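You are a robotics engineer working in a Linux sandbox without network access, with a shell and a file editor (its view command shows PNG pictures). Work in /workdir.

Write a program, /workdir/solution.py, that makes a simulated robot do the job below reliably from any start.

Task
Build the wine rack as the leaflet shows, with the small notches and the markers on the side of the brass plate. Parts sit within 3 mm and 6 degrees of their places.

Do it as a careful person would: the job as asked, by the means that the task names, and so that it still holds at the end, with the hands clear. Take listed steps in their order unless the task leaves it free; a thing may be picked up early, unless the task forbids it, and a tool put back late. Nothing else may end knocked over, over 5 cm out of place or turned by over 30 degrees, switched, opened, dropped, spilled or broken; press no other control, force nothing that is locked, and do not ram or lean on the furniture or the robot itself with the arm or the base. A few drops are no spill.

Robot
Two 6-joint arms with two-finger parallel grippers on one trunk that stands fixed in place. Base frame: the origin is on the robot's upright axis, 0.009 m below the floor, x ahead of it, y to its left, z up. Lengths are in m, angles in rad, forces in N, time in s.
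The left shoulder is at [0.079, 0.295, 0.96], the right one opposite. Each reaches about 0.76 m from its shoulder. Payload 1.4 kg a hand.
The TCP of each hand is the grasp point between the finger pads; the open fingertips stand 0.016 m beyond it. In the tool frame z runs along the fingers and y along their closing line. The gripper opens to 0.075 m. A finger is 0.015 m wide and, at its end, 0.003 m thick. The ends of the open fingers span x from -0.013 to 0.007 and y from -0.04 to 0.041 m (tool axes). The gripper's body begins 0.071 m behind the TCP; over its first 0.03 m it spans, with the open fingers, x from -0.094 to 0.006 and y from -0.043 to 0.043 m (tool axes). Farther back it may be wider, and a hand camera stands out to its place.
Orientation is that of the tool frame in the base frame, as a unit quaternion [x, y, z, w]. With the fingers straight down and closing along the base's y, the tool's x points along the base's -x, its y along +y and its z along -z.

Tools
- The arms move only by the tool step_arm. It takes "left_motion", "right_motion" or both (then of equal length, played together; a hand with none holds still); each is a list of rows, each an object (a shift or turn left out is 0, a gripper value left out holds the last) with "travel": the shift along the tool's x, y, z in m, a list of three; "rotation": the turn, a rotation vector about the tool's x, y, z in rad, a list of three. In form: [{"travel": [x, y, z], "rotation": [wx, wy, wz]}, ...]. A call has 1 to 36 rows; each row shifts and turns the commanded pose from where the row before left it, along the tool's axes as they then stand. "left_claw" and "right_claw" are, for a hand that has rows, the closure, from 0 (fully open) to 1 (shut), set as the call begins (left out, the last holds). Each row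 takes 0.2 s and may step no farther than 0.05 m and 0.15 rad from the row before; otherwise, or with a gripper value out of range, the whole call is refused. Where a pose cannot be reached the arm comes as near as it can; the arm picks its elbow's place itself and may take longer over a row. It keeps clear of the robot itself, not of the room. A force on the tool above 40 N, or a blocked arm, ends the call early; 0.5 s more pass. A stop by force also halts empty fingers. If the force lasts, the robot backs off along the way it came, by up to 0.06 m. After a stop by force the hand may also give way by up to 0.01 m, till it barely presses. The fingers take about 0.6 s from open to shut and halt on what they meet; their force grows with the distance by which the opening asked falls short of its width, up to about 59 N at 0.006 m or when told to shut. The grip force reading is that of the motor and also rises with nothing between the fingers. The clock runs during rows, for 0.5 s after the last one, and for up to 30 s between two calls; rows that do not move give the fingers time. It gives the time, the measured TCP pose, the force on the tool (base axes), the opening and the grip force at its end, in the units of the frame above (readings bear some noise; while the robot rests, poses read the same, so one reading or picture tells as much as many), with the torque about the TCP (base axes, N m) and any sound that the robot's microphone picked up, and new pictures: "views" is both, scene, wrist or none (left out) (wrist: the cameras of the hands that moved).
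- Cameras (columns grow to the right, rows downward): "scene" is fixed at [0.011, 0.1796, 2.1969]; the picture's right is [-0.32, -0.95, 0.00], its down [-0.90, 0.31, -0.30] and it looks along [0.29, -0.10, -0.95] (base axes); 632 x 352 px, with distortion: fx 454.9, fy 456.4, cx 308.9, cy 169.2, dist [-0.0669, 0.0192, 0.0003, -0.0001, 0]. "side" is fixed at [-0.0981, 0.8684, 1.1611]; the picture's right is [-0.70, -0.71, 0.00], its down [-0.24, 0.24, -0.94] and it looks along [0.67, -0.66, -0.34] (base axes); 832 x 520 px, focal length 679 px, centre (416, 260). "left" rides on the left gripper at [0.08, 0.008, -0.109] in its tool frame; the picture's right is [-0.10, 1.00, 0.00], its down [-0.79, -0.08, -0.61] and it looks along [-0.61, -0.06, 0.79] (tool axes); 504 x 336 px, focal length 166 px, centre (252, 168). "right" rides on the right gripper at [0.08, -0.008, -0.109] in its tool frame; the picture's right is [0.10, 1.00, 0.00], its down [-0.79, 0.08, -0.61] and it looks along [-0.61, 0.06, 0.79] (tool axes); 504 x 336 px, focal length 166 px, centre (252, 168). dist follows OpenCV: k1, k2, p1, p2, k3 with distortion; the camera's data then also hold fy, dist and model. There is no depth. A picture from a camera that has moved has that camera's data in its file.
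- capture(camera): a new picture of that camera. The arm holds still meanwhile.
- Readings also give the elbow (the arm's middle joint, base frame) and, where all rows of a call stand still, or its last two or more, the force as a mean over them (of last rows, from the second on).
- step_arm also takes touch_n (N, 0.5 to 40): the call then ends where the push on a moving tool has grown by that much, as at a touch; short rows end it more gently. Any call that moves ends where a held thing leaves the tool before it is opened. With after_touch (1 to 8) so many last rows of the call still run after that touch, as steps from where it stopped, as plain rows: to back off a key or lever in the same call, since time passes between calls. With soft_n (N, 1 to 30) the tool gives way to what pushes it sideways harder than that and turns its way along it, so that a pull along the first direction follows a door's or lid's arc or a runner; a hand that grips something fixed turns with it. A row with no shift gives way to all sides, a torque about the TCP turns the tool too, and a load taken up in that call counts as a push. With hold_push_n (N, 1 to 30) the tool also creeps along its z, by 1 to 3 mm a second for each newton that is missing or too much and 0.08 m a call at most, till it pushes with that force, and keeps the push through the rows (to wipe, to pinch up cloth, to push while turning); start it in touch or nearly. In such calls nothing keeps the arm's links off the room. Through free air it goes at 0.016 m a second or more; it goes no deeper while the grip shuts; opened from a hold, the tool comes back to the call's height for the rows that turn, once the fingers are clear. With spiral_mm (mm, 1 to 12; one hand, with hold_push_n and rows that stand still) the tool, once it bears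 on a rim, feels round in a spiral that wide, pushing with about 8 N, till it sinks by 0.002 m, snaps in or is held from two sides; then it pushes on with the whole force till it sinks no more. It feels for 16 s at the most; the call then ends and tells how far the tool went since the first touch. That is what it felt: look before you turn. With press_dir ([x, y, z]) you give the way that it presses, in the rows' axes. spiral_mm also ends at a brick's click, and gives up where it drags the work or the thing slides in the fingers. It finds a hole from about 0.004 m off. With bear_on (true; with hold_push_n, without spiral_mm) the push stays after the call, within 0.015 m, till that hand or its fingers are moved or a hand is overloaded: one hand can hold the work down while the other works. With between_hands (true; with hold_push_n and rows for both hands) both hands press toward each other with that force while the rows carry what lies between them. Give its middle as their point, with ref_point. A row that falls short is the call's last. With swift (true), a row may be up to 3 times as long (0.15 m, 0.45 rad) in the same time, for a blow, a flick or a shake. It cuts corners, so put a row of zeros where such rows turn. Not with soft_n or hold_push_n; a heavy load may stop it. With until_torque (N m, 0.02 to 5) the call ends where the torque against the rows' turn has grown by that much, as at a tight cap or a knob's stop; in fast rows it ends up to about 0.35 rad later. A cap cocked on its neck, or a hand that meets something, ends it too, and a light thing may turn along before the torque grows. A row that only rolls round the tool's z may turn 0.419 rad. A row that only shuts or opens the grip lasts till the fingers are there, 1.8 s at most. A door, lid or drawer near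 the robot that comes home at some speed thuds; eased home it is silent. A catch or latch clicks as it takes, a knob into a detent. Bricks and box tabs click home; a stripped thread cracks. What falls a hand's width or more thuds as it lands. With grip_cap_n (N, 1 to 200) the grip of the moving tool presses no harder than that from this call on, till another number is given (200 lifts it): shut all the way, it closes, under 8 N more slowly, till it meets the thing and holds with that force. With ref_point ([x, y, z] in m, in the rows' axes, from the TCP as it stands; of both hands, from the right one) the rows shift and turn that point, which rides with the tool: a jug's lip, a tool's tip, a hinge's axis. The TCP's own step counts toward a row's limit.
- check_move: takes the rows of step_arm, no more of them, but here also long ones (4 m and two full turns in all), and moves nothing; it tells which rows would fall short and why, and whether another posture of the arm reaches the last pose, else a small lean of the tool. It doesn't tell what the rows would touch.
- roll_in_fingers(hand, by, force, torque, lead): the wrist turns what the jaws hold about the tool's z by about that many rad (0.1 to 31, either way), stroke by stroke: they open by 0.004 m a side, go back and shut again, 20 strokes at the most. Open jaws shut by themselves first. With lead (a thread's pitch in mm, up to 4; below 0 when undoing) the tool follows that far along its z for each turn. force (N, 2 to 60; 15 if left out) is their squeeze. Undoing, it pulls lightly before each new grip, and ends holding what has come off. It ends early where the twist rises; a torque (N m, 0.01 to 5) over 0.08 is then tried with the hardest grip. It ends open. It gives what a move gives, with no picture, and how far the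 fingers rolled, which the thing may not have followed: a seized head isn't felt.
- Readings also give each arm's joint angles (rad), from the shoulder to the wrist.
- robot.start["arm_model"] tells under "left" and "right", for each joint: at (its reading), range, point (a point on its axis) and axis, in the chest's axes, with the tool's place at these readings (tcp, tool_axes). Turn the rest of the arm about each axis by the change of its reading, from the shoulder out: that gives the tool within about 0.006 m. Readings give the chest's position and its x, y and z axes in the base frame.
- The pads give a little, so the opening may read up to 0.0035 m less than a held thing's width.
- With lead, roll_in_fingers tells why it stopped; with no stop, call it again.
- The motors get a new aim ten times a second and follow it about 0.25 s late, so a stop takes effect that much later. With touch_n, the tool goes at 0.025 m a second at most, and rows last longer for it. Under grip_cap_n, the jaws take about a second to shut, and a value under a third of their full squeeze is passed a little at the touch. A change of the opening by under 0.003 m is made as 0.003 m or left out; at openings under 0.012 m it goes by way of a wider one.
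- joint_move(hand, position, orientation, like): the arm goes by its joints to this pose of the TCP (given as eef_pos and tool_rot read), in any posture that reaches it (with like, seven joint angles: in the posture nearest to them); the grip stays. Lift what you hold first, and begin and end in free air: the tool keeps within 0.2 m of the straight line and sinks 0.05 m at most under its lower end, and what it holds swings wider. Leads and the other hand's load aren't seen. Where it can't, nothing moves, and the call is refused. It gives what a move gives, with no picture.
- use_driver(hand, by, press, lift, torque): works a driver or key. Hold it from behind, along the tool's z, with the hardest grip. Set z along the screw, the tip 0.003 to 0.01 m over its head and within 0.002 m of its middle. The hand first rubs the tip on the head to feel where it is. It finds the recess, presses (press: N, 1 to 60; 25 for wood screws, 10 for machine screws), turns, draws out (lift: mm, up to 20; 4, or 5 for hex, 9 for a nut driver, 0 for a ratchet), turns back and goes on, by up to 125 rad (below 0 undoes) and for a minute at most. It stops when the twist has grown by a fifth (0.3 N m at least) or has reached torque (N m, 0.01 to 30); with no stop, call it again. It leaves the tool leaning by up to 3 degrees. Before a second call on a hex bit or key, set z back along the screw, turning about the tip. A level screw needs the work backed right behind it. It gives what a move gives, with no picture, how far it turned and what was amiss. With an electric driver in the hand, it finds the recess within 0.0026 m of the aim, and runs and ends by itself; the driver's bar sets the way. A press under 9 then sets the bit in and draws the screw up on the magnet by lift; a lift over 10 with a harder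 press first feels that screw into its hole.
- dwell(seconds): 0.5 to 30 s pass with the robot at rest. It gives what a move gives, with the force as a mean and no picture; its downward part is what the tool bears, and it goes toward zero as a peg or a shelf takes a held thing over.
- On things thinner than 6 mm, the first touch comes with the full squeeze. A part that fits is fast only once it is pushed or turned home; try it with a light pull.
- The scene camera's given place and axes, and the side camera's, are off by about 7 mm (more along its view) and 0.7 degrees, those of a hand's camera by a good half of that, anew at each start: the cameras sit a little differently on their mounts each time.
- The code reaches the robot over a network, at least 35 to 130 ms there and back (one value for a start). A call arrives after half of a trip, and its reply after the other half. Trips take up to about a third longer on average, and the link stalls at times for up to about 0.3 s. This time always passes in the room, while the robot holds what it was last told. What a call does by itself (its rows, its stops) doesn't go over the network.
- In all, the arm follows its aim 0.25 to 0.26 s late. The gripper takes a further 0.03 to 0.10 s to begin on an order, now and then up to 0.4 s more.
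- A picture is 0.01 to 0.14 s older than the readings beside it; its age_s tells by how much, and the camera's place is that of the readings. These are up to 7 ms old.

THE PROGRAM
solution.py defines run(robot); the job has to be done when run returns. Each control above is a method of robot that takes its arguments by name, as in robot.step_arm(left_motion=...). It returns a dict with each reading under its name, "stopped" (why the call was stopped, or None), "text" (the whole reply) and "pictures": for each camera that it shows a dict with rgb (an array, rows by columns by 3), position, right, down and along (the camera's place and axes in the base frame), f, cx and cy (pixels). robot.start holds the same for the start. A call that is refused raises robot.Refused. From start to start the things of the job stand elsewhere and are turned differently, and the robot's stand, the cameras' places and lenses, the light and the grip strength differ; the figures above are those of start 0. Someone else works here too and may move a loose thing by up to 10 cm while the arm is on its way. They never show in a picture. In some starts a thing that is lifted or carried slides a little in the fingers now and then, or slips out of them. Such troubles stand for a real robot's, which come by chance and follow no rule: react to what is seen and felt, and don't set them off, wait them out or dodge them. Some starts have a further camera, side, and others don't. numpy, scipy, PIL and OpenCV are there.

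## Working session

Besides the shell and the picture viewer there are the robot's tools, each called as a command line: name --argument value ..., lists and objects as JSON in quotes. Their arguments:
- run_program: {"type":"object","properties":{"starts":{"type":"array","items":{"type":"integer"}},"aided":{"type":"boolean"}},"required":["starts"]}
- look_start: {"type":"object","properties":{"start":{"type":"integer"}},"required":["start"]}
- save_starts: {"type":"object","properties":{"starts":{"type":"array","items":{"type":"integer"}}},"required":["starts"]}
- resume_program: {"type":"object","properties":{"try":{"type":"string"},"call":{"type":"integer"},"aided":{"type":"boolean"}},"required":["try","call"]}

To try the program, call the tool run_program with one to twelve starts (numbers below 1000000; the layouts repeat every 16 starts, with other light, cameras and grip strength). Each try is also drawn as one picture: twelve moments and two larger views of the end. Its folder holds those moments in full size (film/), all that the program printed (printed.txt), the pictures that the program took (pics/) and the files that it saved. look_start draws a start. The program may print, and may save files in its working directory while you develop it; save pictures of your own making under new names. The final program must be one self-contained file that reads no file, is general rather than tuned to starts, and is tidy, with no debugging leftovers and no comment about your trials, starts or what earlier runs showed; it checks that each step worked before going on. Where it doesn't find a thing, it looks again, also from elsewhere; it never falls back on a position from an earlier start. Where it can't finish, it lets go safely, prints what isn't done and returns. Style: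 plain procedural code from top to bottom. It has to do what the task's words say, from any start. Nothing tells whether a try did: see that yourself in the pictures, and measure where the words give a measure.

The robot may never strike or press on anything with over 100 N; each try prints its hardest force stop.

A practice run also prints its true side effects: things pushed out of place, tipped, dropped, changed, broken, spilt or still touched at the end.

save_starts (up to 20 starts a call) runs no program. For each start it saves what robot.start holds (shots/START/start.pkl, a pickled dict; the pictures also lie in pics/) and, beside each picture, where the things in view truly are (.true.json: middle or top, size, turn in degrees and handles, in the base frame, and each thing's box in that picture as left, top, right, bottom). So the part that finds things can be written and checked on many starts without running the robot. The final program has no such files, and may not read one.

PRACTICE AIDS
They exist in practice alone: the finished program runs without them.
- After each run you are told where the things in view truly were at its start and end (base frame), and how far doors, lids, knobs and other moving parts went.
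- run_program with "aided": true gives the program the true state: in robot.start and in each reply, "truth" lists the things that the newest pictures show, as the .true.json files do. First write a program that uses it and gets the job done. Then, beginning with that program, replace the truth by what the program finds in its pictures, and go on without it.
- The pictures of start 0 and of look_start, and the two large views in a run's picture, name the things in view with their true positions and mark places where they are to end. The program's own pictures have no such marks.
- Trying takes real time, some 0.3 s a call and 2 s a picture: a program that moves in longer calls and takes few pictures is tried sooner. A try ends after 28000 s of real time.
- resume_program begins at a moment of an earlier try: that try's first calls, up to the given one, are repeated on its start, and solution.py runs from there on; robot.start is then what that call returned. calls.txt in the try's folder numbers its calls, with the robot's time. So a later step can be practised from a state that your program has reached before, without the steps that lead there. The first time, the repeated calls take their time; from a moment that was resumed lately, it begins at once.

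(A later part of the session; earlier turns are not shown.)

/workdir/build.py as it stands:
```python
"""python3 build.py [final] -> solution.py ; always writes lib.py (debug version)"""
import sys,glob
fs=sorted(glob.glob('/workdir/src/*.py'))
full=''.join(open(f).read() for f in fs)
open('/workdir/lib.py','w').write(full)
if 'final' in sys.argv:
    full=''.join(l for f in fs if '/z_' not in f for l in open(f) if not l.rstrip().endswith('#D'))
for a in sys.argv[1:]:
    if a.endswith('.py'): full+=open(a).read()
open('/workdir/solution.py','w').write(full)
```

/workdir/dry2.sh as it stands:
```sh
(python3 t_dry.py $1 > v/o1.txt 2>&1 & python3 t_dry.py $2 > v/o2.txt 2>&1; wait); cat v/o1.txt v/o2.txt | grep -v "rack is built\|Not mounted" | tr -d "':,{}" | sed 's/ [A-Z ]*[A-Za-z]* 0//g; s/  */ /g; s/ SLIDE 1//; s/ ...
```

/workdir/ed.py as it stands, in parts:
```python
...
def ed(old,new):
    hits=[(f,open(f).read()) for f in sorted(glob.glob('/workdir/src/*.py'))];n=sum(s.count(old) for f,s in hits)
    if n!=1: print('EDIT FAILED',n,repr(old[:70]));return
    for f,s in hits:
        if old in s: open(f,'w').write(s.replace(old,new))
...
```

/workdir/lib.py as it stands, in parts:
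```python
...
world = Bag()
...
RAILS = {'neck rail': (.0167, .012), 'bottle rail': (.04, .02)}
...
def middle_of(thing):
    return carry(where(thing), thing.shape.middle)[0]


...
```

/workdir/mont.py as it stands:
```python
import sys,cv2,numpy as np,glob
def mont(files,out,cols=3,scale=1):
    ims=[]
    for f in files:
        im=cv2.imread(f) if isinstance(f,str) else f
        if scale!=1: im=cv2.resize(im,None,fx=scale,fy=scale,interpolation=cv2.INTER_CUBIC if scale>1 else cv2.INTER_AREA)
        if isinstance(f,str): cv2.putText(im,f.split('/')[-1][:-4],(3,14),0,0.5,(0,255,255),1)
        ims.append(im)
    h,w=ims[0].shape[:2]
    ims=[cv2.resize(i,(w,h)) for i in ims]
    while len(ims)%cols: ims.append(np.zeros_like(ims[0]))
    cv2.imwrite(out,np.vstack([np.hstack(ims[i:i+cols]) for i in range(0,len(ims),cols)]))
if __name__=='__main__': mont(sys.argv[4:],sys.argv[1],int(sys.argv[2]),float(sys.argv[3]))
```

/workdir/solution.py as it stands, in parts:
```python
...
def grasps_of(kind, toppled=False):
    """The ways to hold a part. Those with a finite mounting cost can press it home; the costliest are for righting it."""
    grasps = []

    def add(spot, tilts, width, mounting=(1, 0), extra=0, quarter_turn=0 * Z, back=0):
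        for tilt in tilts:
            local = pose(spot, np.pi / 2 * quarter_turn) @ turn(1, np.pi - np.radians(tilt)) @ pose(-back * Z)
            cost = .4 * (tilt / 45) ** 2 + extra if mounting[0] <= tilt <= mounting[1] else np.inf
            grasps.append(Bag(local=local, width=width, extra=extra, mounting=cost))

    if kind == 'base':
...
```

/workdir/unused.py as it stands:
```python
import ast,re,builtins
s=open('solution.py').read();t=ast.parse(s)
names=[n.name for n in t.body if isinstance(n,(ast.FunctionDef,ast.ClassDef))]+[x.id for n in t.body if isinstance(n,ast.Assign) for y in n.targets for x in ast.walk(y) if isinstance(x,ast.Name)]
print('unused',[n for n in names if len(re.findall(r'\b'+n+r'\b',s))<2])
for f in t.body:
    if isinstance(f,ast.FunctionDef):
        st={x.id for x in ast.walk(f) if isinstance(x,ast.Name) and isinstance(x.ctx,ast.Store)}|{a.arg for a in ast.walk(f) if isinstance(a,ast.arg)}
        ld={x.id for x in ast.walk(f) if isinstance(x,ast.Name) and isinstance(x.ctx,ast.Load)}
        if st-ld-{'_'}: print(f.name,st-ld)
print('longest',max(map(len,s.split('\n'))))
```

```bash
cd /workdir && grep -v "STATE\|settle\|detect \(post\|top\|red\|green\|blue\|base\|leaf\)\|site\|here" runs/029_start96/log.txt | cut -c1-170
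```

```text
[39] detect neck rail 0.5809 0.6828 0 [ 0.656 -0.323  0.74  -0.    -0.    -2.992] False
[39] detect neck rail 0.6736 0.6345 0 [ 0.589 -0.183  0.74  -0.    -0.    -2.963] False
[39] detect neck rail 0.8288 0.6015 0 [ 0.607 -0.12   0.74   0.     0.     0.175] False
[39] detect bottle rail 0.4473 0.4794 0 [0.474 0.342 0.74  0.    0.    0.09 ] False
[39] detect bottle rail 0.4988 0.5301 0 [ 0.499  0.283  0.74  -0.    -0.    -2.987] False
[39] detect bottle rail 0.7831 0.2135 0 [0.483 0.33  0.74  0.    0.    0.211] False
[39]   doubt 0 ['bott6 o-5 s96 m0.30 t0.56']
[39]   doubt 1 ['bott6 o0 s101 m0.47 t0.73']
[39]   doubt 2 ['bott6 o-0 s93 m0.42 t0.72']
[39]   doubt 0 ['bott6 o-4 s34 m0.20 t0.18']
[39]   doubt 1 ['bott6 o6 s30 m0.30 t0.64']
[39]   doubt 2 ['bott6 o0 s29 m0.32 t0.63']
[39] rails [-0.139 -0.117 -0.099 -0.003  0.013  0.155]
[39]   doubt 0 ['bott6 o-6 s103 m0.32 t0.59']
[39]   doubt 1 ['bott6 o-0 s103 m0.45 t0.70']
[39]   doubt 2 ['bott6 o-0 s98 m0.46 t0.71']
[39]   doubt 0 ['bott6 o-4 s33 m0.20 t0.17']
[39]   doubt 1 ['bott6 o5 s25 m0.31 t0.59']
[39]   doubt 2 ['bott6 o0 s22 m0.31 t0.76']
[39] detect neck rail 0.7353 0.8182 0 [ 0.648 -0.311  0.741 -0.    -0.    -2.976] False
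[39] detect neck rail 0.8034 0.7385 0 [ 0.6   -0.111  0.741  0.     0.     0.175] False
[39] detect neck rail 0.7735 0.7805 0 [ 0.583 -0.173  0.741  0.     0.     0.175] False
[39] detect bottle rail 0.3903 0.5911 0 [ 0.497  0.291  0.741 -0.    -0.    -3.002] False
[39] detect bottle rail 0.6991 0.5407 0 [0.439 0.353 0.741 0.    0.    0.198] False
[39] detect bottle rail 0.8021 0.5131 0 [ 0.479  0.335  0.741 -0.    -0.    -2.932] False
[39] rails [-0.143 -0.115 -0.103  0.021  0.127  0.139]
[39]   doubt 0 ['bott5 o-6 s94 m0.32 t0.60']
[39]   doubt 1 ['bott5 o0 s102 m0.45 t0.74']
[39]   doubt 2 ['bott5 o-0 s101 m0.44 t0.74']
[39]   doubt 0 ['bott5 o-2 s35 m0.25 t0.18']
[39]   doubt 1 ['bott5 o5 s29 m0.32 t0.62']
[39]   doubt 2 ['bott5 o0 s29 m0.33 t0.64']
[39] rails [-0.144 -0.116 -0.098  0.007  0.148  0.152]
[39] brass 202.4
[39] SEEK bott7 False
[43]   doubt 0 ['bott5 o-5 s117 m0.32 t0.70']
[43]   doubt 1 ['bott5 o-1 s115 m0.35 t0.69']
[43]   doubt 2 ['bott5 o-0 s112 m0.48 t0.66']
[46] detect bottle rail 0.8435 0.6411 0 [ 0.478  0.335  0.741 -0.    -0.    -2.935] [0.8  0.7  0.47 0.34 0.35 0.25 0.84 0.72 0.47 0.33 0.84 0.35 0.41 0.34 0.83 0.73 0.4  
[49] detect bottle rail 0.8521 0.6736 0 [ 0.478  0.335  0.742 -0.    -0.    -2.932] [0.58 0.7  0.48 0.35 0.31 0.3  0.29 0.42 0.34 0.35 0.73 0.85 0.36 0.33 0.31 0.51 0.48 
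[49] SOUGHT bott7 True [ 0.478  0.335  0.742 -0.    -0.    -2.932]
[49] MOVE bott5 left slot 2.779 [0.483 0.056 0.764]
[53]   doubt 0 ['bott5 o-4 s103 m0.25 t0.78']
[53]   doubt 1 ['bott5 o-1 s108 m0.46 t0.78']
[53]   doubt 2 ['bott5 o0 s108 m0.46 t0.77']
[54] FAILED bott5
[54] SEEK bott5 True
[57] MOVE neck3 left table 14.14 [0.47  0.42  0.741]
[60]   doubt 0 ['bott5 o7 s26 m0.38 t0.58']
[60]   doubt 1 ['bott5 o0 s31 m0.54 t0.52']
[60]   doubt 2 ['bott5 o-0 s19 m0.49 t0.72']
[64]   doubt 0 ['base0 o13 s82 m0.86 t0.88']
[67] grip neck3 0.0236
[70]    held neck3 s30 m0.88 t0.56 [-34.9   0.  109.3] [-0.81  -0.001 -0.586]
[73]   doubt 0 ['bott5 o-5 s78 m0.37 t0.30']
[73]   doubt 1 ['bott5 o-1 s83 m0.47 t0.31']
[73]   doubt 2 ['base0 o16 s76 m0.82 t0.53']
[73]    held neck3 s33 m0.91 t0.64 [-34.8   0.1 109. ] [-0.81  -0.001 -0.587]
[77] down 0.159
[82] MOVE bott6 left table 12.31 [0.45  0.26  0.741]
[91] grip bott6 0.0111
[94] SLIPPED bott6 [-0.558  1.155 -1.85 ] 0.7972 0.7503
[94]    held bott6 s138 m0.86 t0.85 [  11.2 -107.7   59. ] [-0.259 -0.007 -0.966]
[97]    held bott6 s114 m0.87 t0.83 [  11.2 -107.7   59. ] [-0.258 -0.007 -0.966]
[100] HINDERED 2 0.00904
[100] FAILED bott6
[102] SLIPPED bott6 [-3.064 -6.429 -2.751] 0.4547 0.2925
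[102]    held bott6 s82 m0.52 t0.67 [   7.8 -108.1   53. ] [-0.246 -0.004 -0.969]
[102] ASIDE bott6
[105] SLIPPED bott6 [0.096 6.265 6.12 ] 0.6702 0.4095
[105]   doubt 0 ['bott6 o11 s108 m0.68 t0.81']
[105]    held bott6 s108 m0.87 t0.85 [   9.5 -108.1   58.3] [-0.265  0.    -0.964]
[109] down 19.93
[114]   doubt 0 ['bott5 o-5 s100 m0.41 t0.48', 'bott6 o21 s96 m0.43 t0.85', 'bott7 o-5 s99 m0.41 t0.48']
[114] MOVE bott7 left slot 1.785 [0.484 0.057 0.762]
[118]   doubt 0 ['bott5 o10 s117 m0.72 t0.91', 'bott6 o-8 s90 m0.17 t0.95', 'bott7 o11 s117 m0.71 t0.91']
[118]   doubt 1 ['bott6 o3 s77 m0.21 t0.90']
[118]   doubt 2 ['bott6 o0 s77 m0.21 t0.90']
[121]   doubt 0 ['bott6 o-6 s36 m0.19 t0.94']
[121]   doubt 1 ['bott6 o10 s54 m0.29 t0.93']
[121]   doubt 2 ['bott6 o1 s78 m0.60 t0.82']
[122] FAILED bott7
```

```bash
cd /workdir && F=$(ls runs/027_start96/pics | grep png | sort -n | awk -F_ '$1>=205 && $1<=309'); echo $F | sed 's/.png//g'; python3 mont.py v/a.png 5 .6 $(for f in $F; do echo runs/027_start96/pics/$f; done)
```

```text
207_left 211_left 214_left 219_left 223_left 231_left 236_left 239_left 245_right 249_right 255_left 260_left 263_left 268_right 271_right 284_left 288_right 293_left 296_left 302_left 306_left 309_scene
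```

View /workdir/v/a.png

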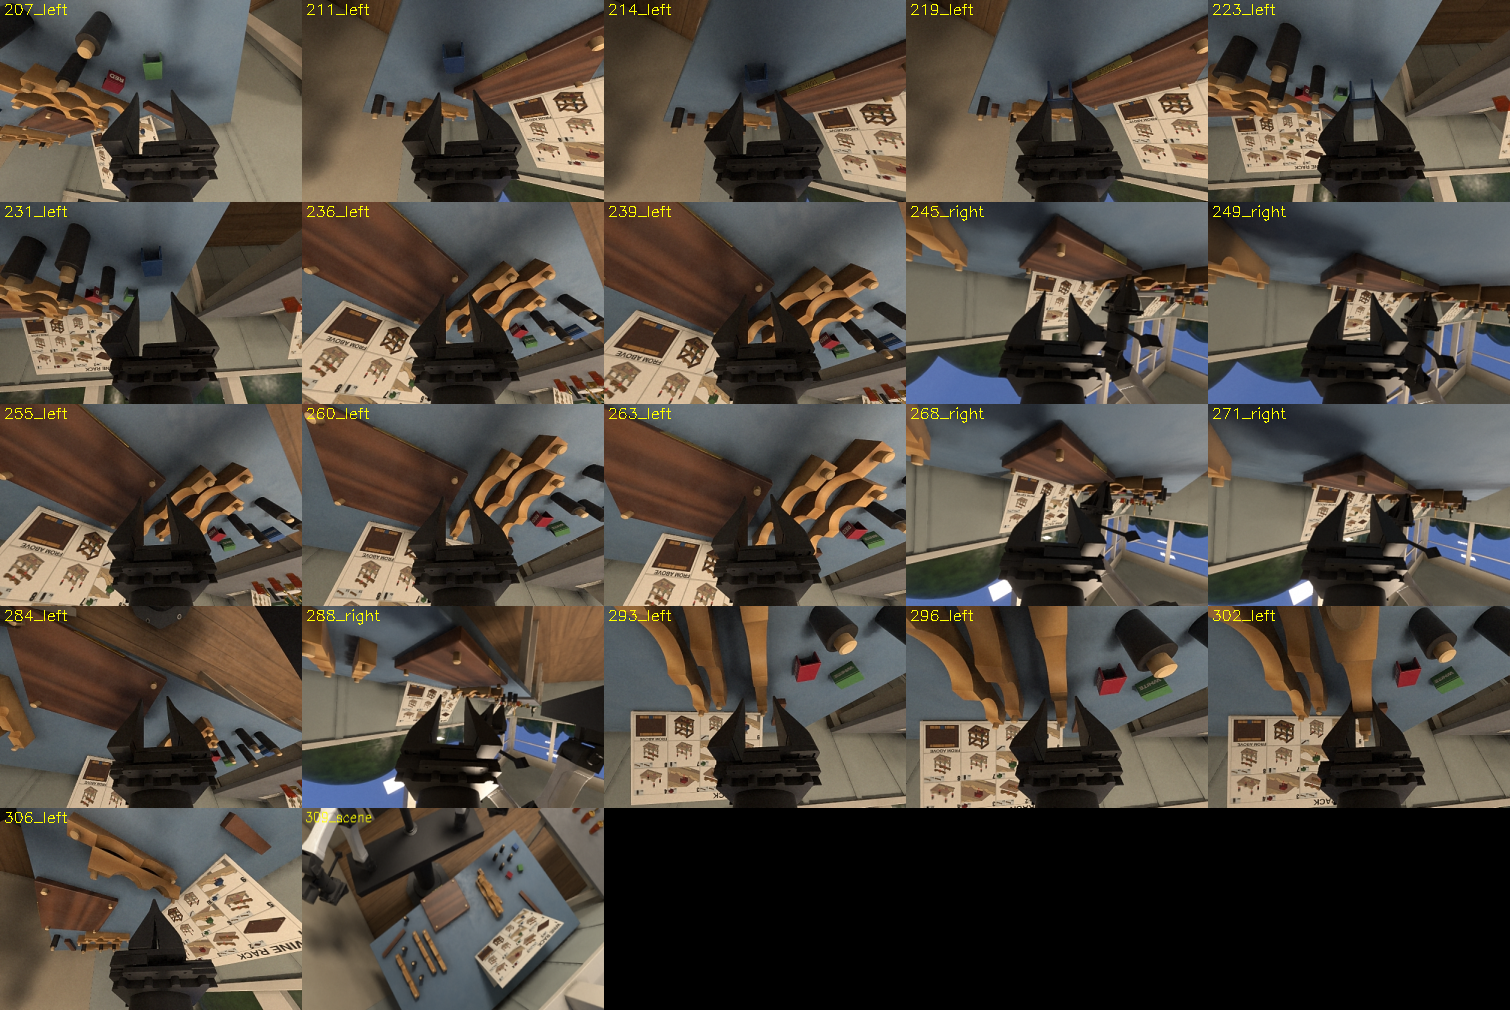

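```bash
cd /workdir && cat > cfg.json <<'E'
{"turns":90,"after":"p=min([p for p in world.parts if p.kind in RAILS],key=lambda p:norm(middle_of(p)[:2]-[.498,.275]))\np.found,p.misses=False,2\nR=sorted([p for p in world.parts if p.kind in RAILS],key=lambda p:middle_of(p)[1])\nfor i,p in enumerate(R): p.kind='neck rail' if i<3 else 'bottle rail'; p.shape=world.shapes[p.kind]"}
E
python3 build.py
```

```text
(no output)
```

resume_program --try "027_start96" --call 309 --aided true

```text
start 96: the program ran to its end; ended at 2904 s after 932 calls; force stops 1, the hardest at 40 N; side effects: none; picture: runs/030_start96/film.png
truly, at the start (base frame, m): wine rack base middle [0.563, 0.139, 0.76], turned -81.0 degrees; bottle rail middle [0.493, 0.308, 0.769], turned 9.0 degrees; neck rail middle [0.577, -0.042, 0.769], turned 6.0 degrees; red wine marker middle [0.33, 0.141, 0.756], turned -107.0 degrees; rack post middle [0.374, 0.216, 0.778], turned -124.0 degrees; rack post middle [0.275, 0.529, 0.778], turned 115.0 degrees; rack post middle [0.344, 0.552, 0.778], turned -137.0 degrees; rack post middle [0.301, 0.462, 0.778], turned 34.0 degrees; bottle rail middle [0.443, 0.347, 0.769], turned 10.0 degrees; neck rail middle [0.584, -0.105, 0.769], turned 4.0 degrees; green wine marker middle [0.401, 0.146, 0.756], turned -153.0 degrees; rack post middle [0.375, -0.069, 0.778], turned -14.0 degrees; rack post middle [0.521, -0.278, 0.778], turned -45.0 degrees; rack post middle [0.382, -0.213, 0.778], turned 139.0 degrees; rack post middle [0.692, -0.238, 0.778], turned -66.0 degrees; bottle rail middle [0.462, 0.429, 0.769], turned 24.0 degrees
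truly, at the end (base frame, m): wine rack base middle [0.407, 0.065, 0.76], turned -78.0 degrees; bottle rail middle [0.485, 0.082, 0.987], turned -78.0 degrees; neck rail middle [0.328, 0.049, 0.987], turned 102.0 degrees; red wine marker middle [0.329, 0.05, 0.792], turned -79.0 degrees; rack post middle [0.463, 0.187, 0.84], turned -97.0 degrees; rack post middle [0.463, 0.188, 0.938], turned -13.0 degrees; rack post middle [0.35, -0.057, 0.84], turned 128.0 degrees; rack post middle [0.307, 0.155, 0.84], turned -41.0 degrees; bottle rail middle [0.485, 0.081, 0.791], turned -78.0 degrees; neck rail middle [0.328, 0.049, 0.889], turned 101.0 degrees; green wine marker middle [0.328, 0.05, 0.89], turned 102.0 degrees; rack post middle [0.507, -0.024, 0.938], turned 0.0 degrees; rack post middle [0.35, -0.057, 0.938], turned 64.0 degrees; rack post middle [0.507, -0.024, 0.84], turned -169.0 degrees; rack post middle [0.307, 0.155, 0.938], turned -16.0 degrees; bottle rail middle [0.485, 0.082, 0.889], turned -78.0 degrees
cfg {'turns': 90, 'after': "p=min([p for p in world.parts if p.kind in RAILS],key=lambda p:norm(middle_of(p)[:2]-[.498,.275]))\np.found,p.misses=False,2\nR=sorted([p for p in world.parts if p.kind in RAILS],key=lambda p:middle_of(p)[1])\nfor i,p in enumerate(R): p.kind='neck rail' if i<3 else 'bottle rail'; p.shape=world.shapes[p.kind]"} /workdir/runs/030_start96 2
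The bottle rail has toppled over.
The bottle rail slipped out of the fingers.
The bottle rail has toppled over.
The rack is built.
```

```bash
cd /workdir && grep "MOVE\|grip\|SEEK\|SOUGHT\|FAILED\|DROP\|SLIP\|STOP\|HIND\|ASIDE\|down\|RAKE" runs/030_start96/log.txt | grep -v "post\|red\|gree\|blue\|top" | cut -c1-110
```

```text
[39] SEEK bott5 False
[50] SOUGHT bott5 True [0.49  0.304 0.754 1.567 0.125 0.125]
[50] MOVE bott7 left table 14.72 [0.53  0.6   0.742]
[61] grip bott7 0.0109
[64] SLIPPED bott7 [ 2.399 -0.852 -6.615] 0.8357 0.6273
[71] down -0.0231
[76] MOVE bott5 left table 37.11 [0.51  0.3   0.754]
[85] grip bott5 0.0394
[94] down 0.2956
[99] MOVE bott5 left table 37.94 [0.6   0.214 0.754]
[108] grip bott5 0.0109
[111] SLIPPED bott5 [-0.849  1.234  3.611] 0.7761 0.7106
[112] FAILED bott5
[112] DROPPED bott5
[112] SEEK bott5 False
[121] SOUGHT bott5 True [ 0.597  0.209  0.754  1.168 -1.272 -1.272]
[131] grip base0 0.0112
[141] grip base0 0.0112
[153] MOVE bott6 left slot 1.174 [0.482 0.085 0.763]
[163] grip bott6 0.0236
[184] MOVE neck4 right slot 1.679 [0.325 0.053 0.763]
[194] grip neck4 0.0235
[409] MOVE bott7 left slot 1.286 [0.481 0.084 0.861]
[418] grip bott7 0.0236
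[421] SLIPPED bott7 [  1.422   5.282 -21.843] 0.7008 0.3471
[441] MOVE neck3 right slot 1.072 [0.324 0.051 0.861]
[450] grip neck3 0.0235
[453] SLIPPED neck3 [ 0.219 -0.932  2.874] 0.7502 0.6266
[456] SLIPPED neck3 [  3.811   5.694 -18.651] 0.6356 0.2837
[464] SLIPPED neck3 [2.097 4.108 1.502] 0.7075 0.4265
[667] MOVE bott5 left table 23.04 [0.49  0.3   0.741]
[677] HINDERED 1 0.003975
[678] FAILED bott5
[678] MOVE bott5 left table 24.01 [0.51  0.32  0.741]
[686] grip bott5 0.0109
[689] SLIPPED bott5 [-0.566  1.632  9.679] 0.7283 0.6803
[693] SLIPPED bott5 [1.325 4.298 3.071] 0.2971 0.2223
[695] down 1.063
[700] MOVE bott5 left slot 6.259 [0.481 0.084 0.959]
[710] grip bott5 0.0236
[716] SLIPPED bott5 [-0.732  1.137 30.477] 0.6763 0.5898
[733] MOVE neck2 right slot 1.357 [0.325 0.051 0.96 ]
[744] grip neck2 0.0236
```

```bash
cd /workdir && echo '{"turns":90}' > cfg.json; cat > e1.py <<'E'
from ed import *
ed('''    """The ways to hold a part. Those with a finite mounting cost can press it home; the costliest are for righting it."""
''','''    """The ways to hold a part. Those with a finite mounting cost can press it home; the others fetch, free or right it."""
''')
E
python3 e1.py; python3 build.py; cp final_v3.py solution.py; timeout 570 sh dry2.sh "$(seq 16 22)" "$(seq 24 30)"; grep -c "grip \(bott\|neck\).* 0.01" v/dry1[6-9].txt v/dry2?.txt v/dry3?.txt | tr '\n' ' ' | sed 's/v.dry//g; s/.txt//g'
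```

```text
16 63s MOVE 25|17 64s MOVE 25|18 66s MOVE 26|19 48s MOVE 23 RAKE 1|20 69s MOVE 28 SLIDE 2|21 62s MOVE 24|22 68s MOVE 24 RAKE 1|24 51s MOVE 23 route 1|25 67s MOVE 25|26 61s MOVE 27|27 63s MOVE 27|28 55s MOVE 23|29 62s MOVE 25|30 89s MOVE 26 RAKE 1
16:0 17:0 18:0 19:0 20:0 21:0 22:0 23:0 24:0 25:0 26:0 27:0 28:0 29:0 30:0 31:0 
```

View /workdir/v/end.png

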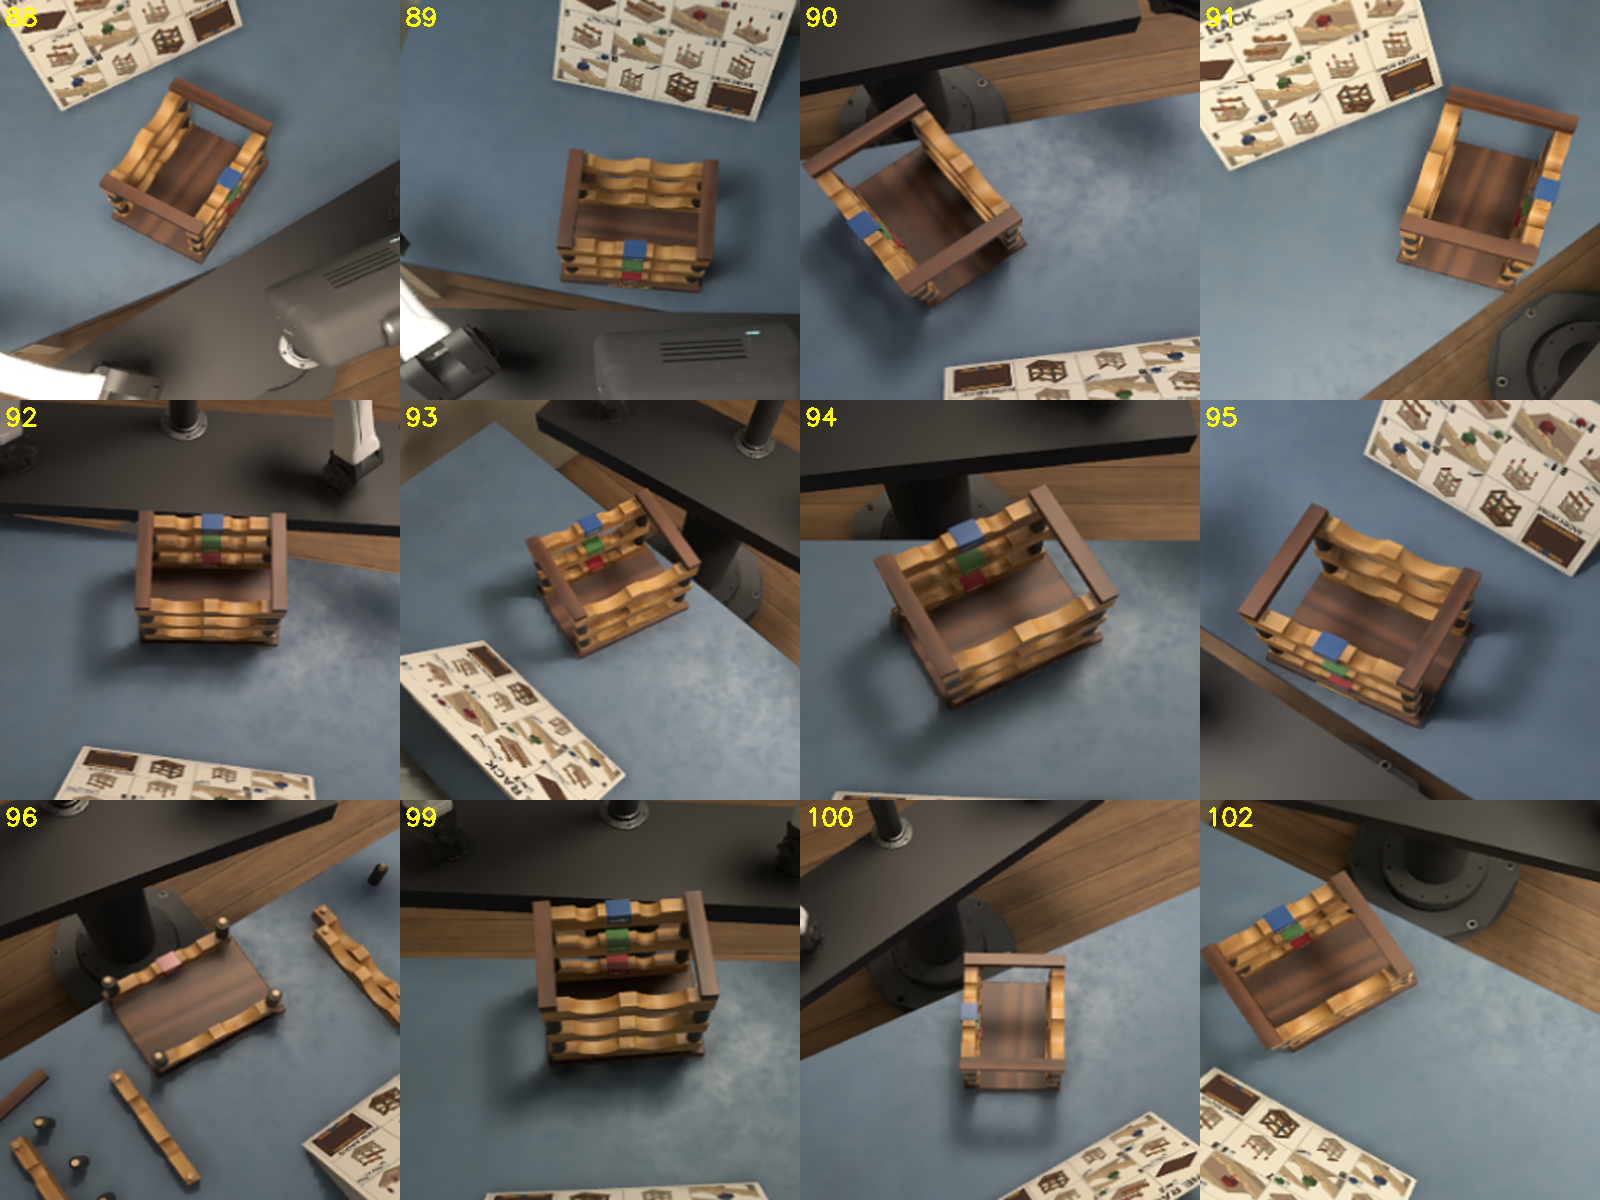

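```bash
cd /workdir && python3 build.py final; cp solution.py final_v4.py; grep -n "DBG\|debug\|traceback\|tag(\|pickle\|open(\|exec(" solution.py; python3 unused.py | head -1; diff final_v3.py final_v4.py
```

```text
unused ['run']
1090c1090
<     """The ways to hold a part. Those with a finite mounting cost can press it home; the costliest are for righting it."""
---
>     """The ways to hold a part. Those with a finite mounting cost can press it home; the others fetch, free or right it."""
1118a1119
>         add((-PEG_X, 0, .0485), range(0, 61, 15), 2 * PEG_RADIUS, extra=4.5, back=.011)
1119a1121
>             add((side * PEG_X, 0, .0485), range(-30, 61, 15), 2 * PEG_RADIUS, extra=3.5, quarter_turn=Z, back=.011)
```

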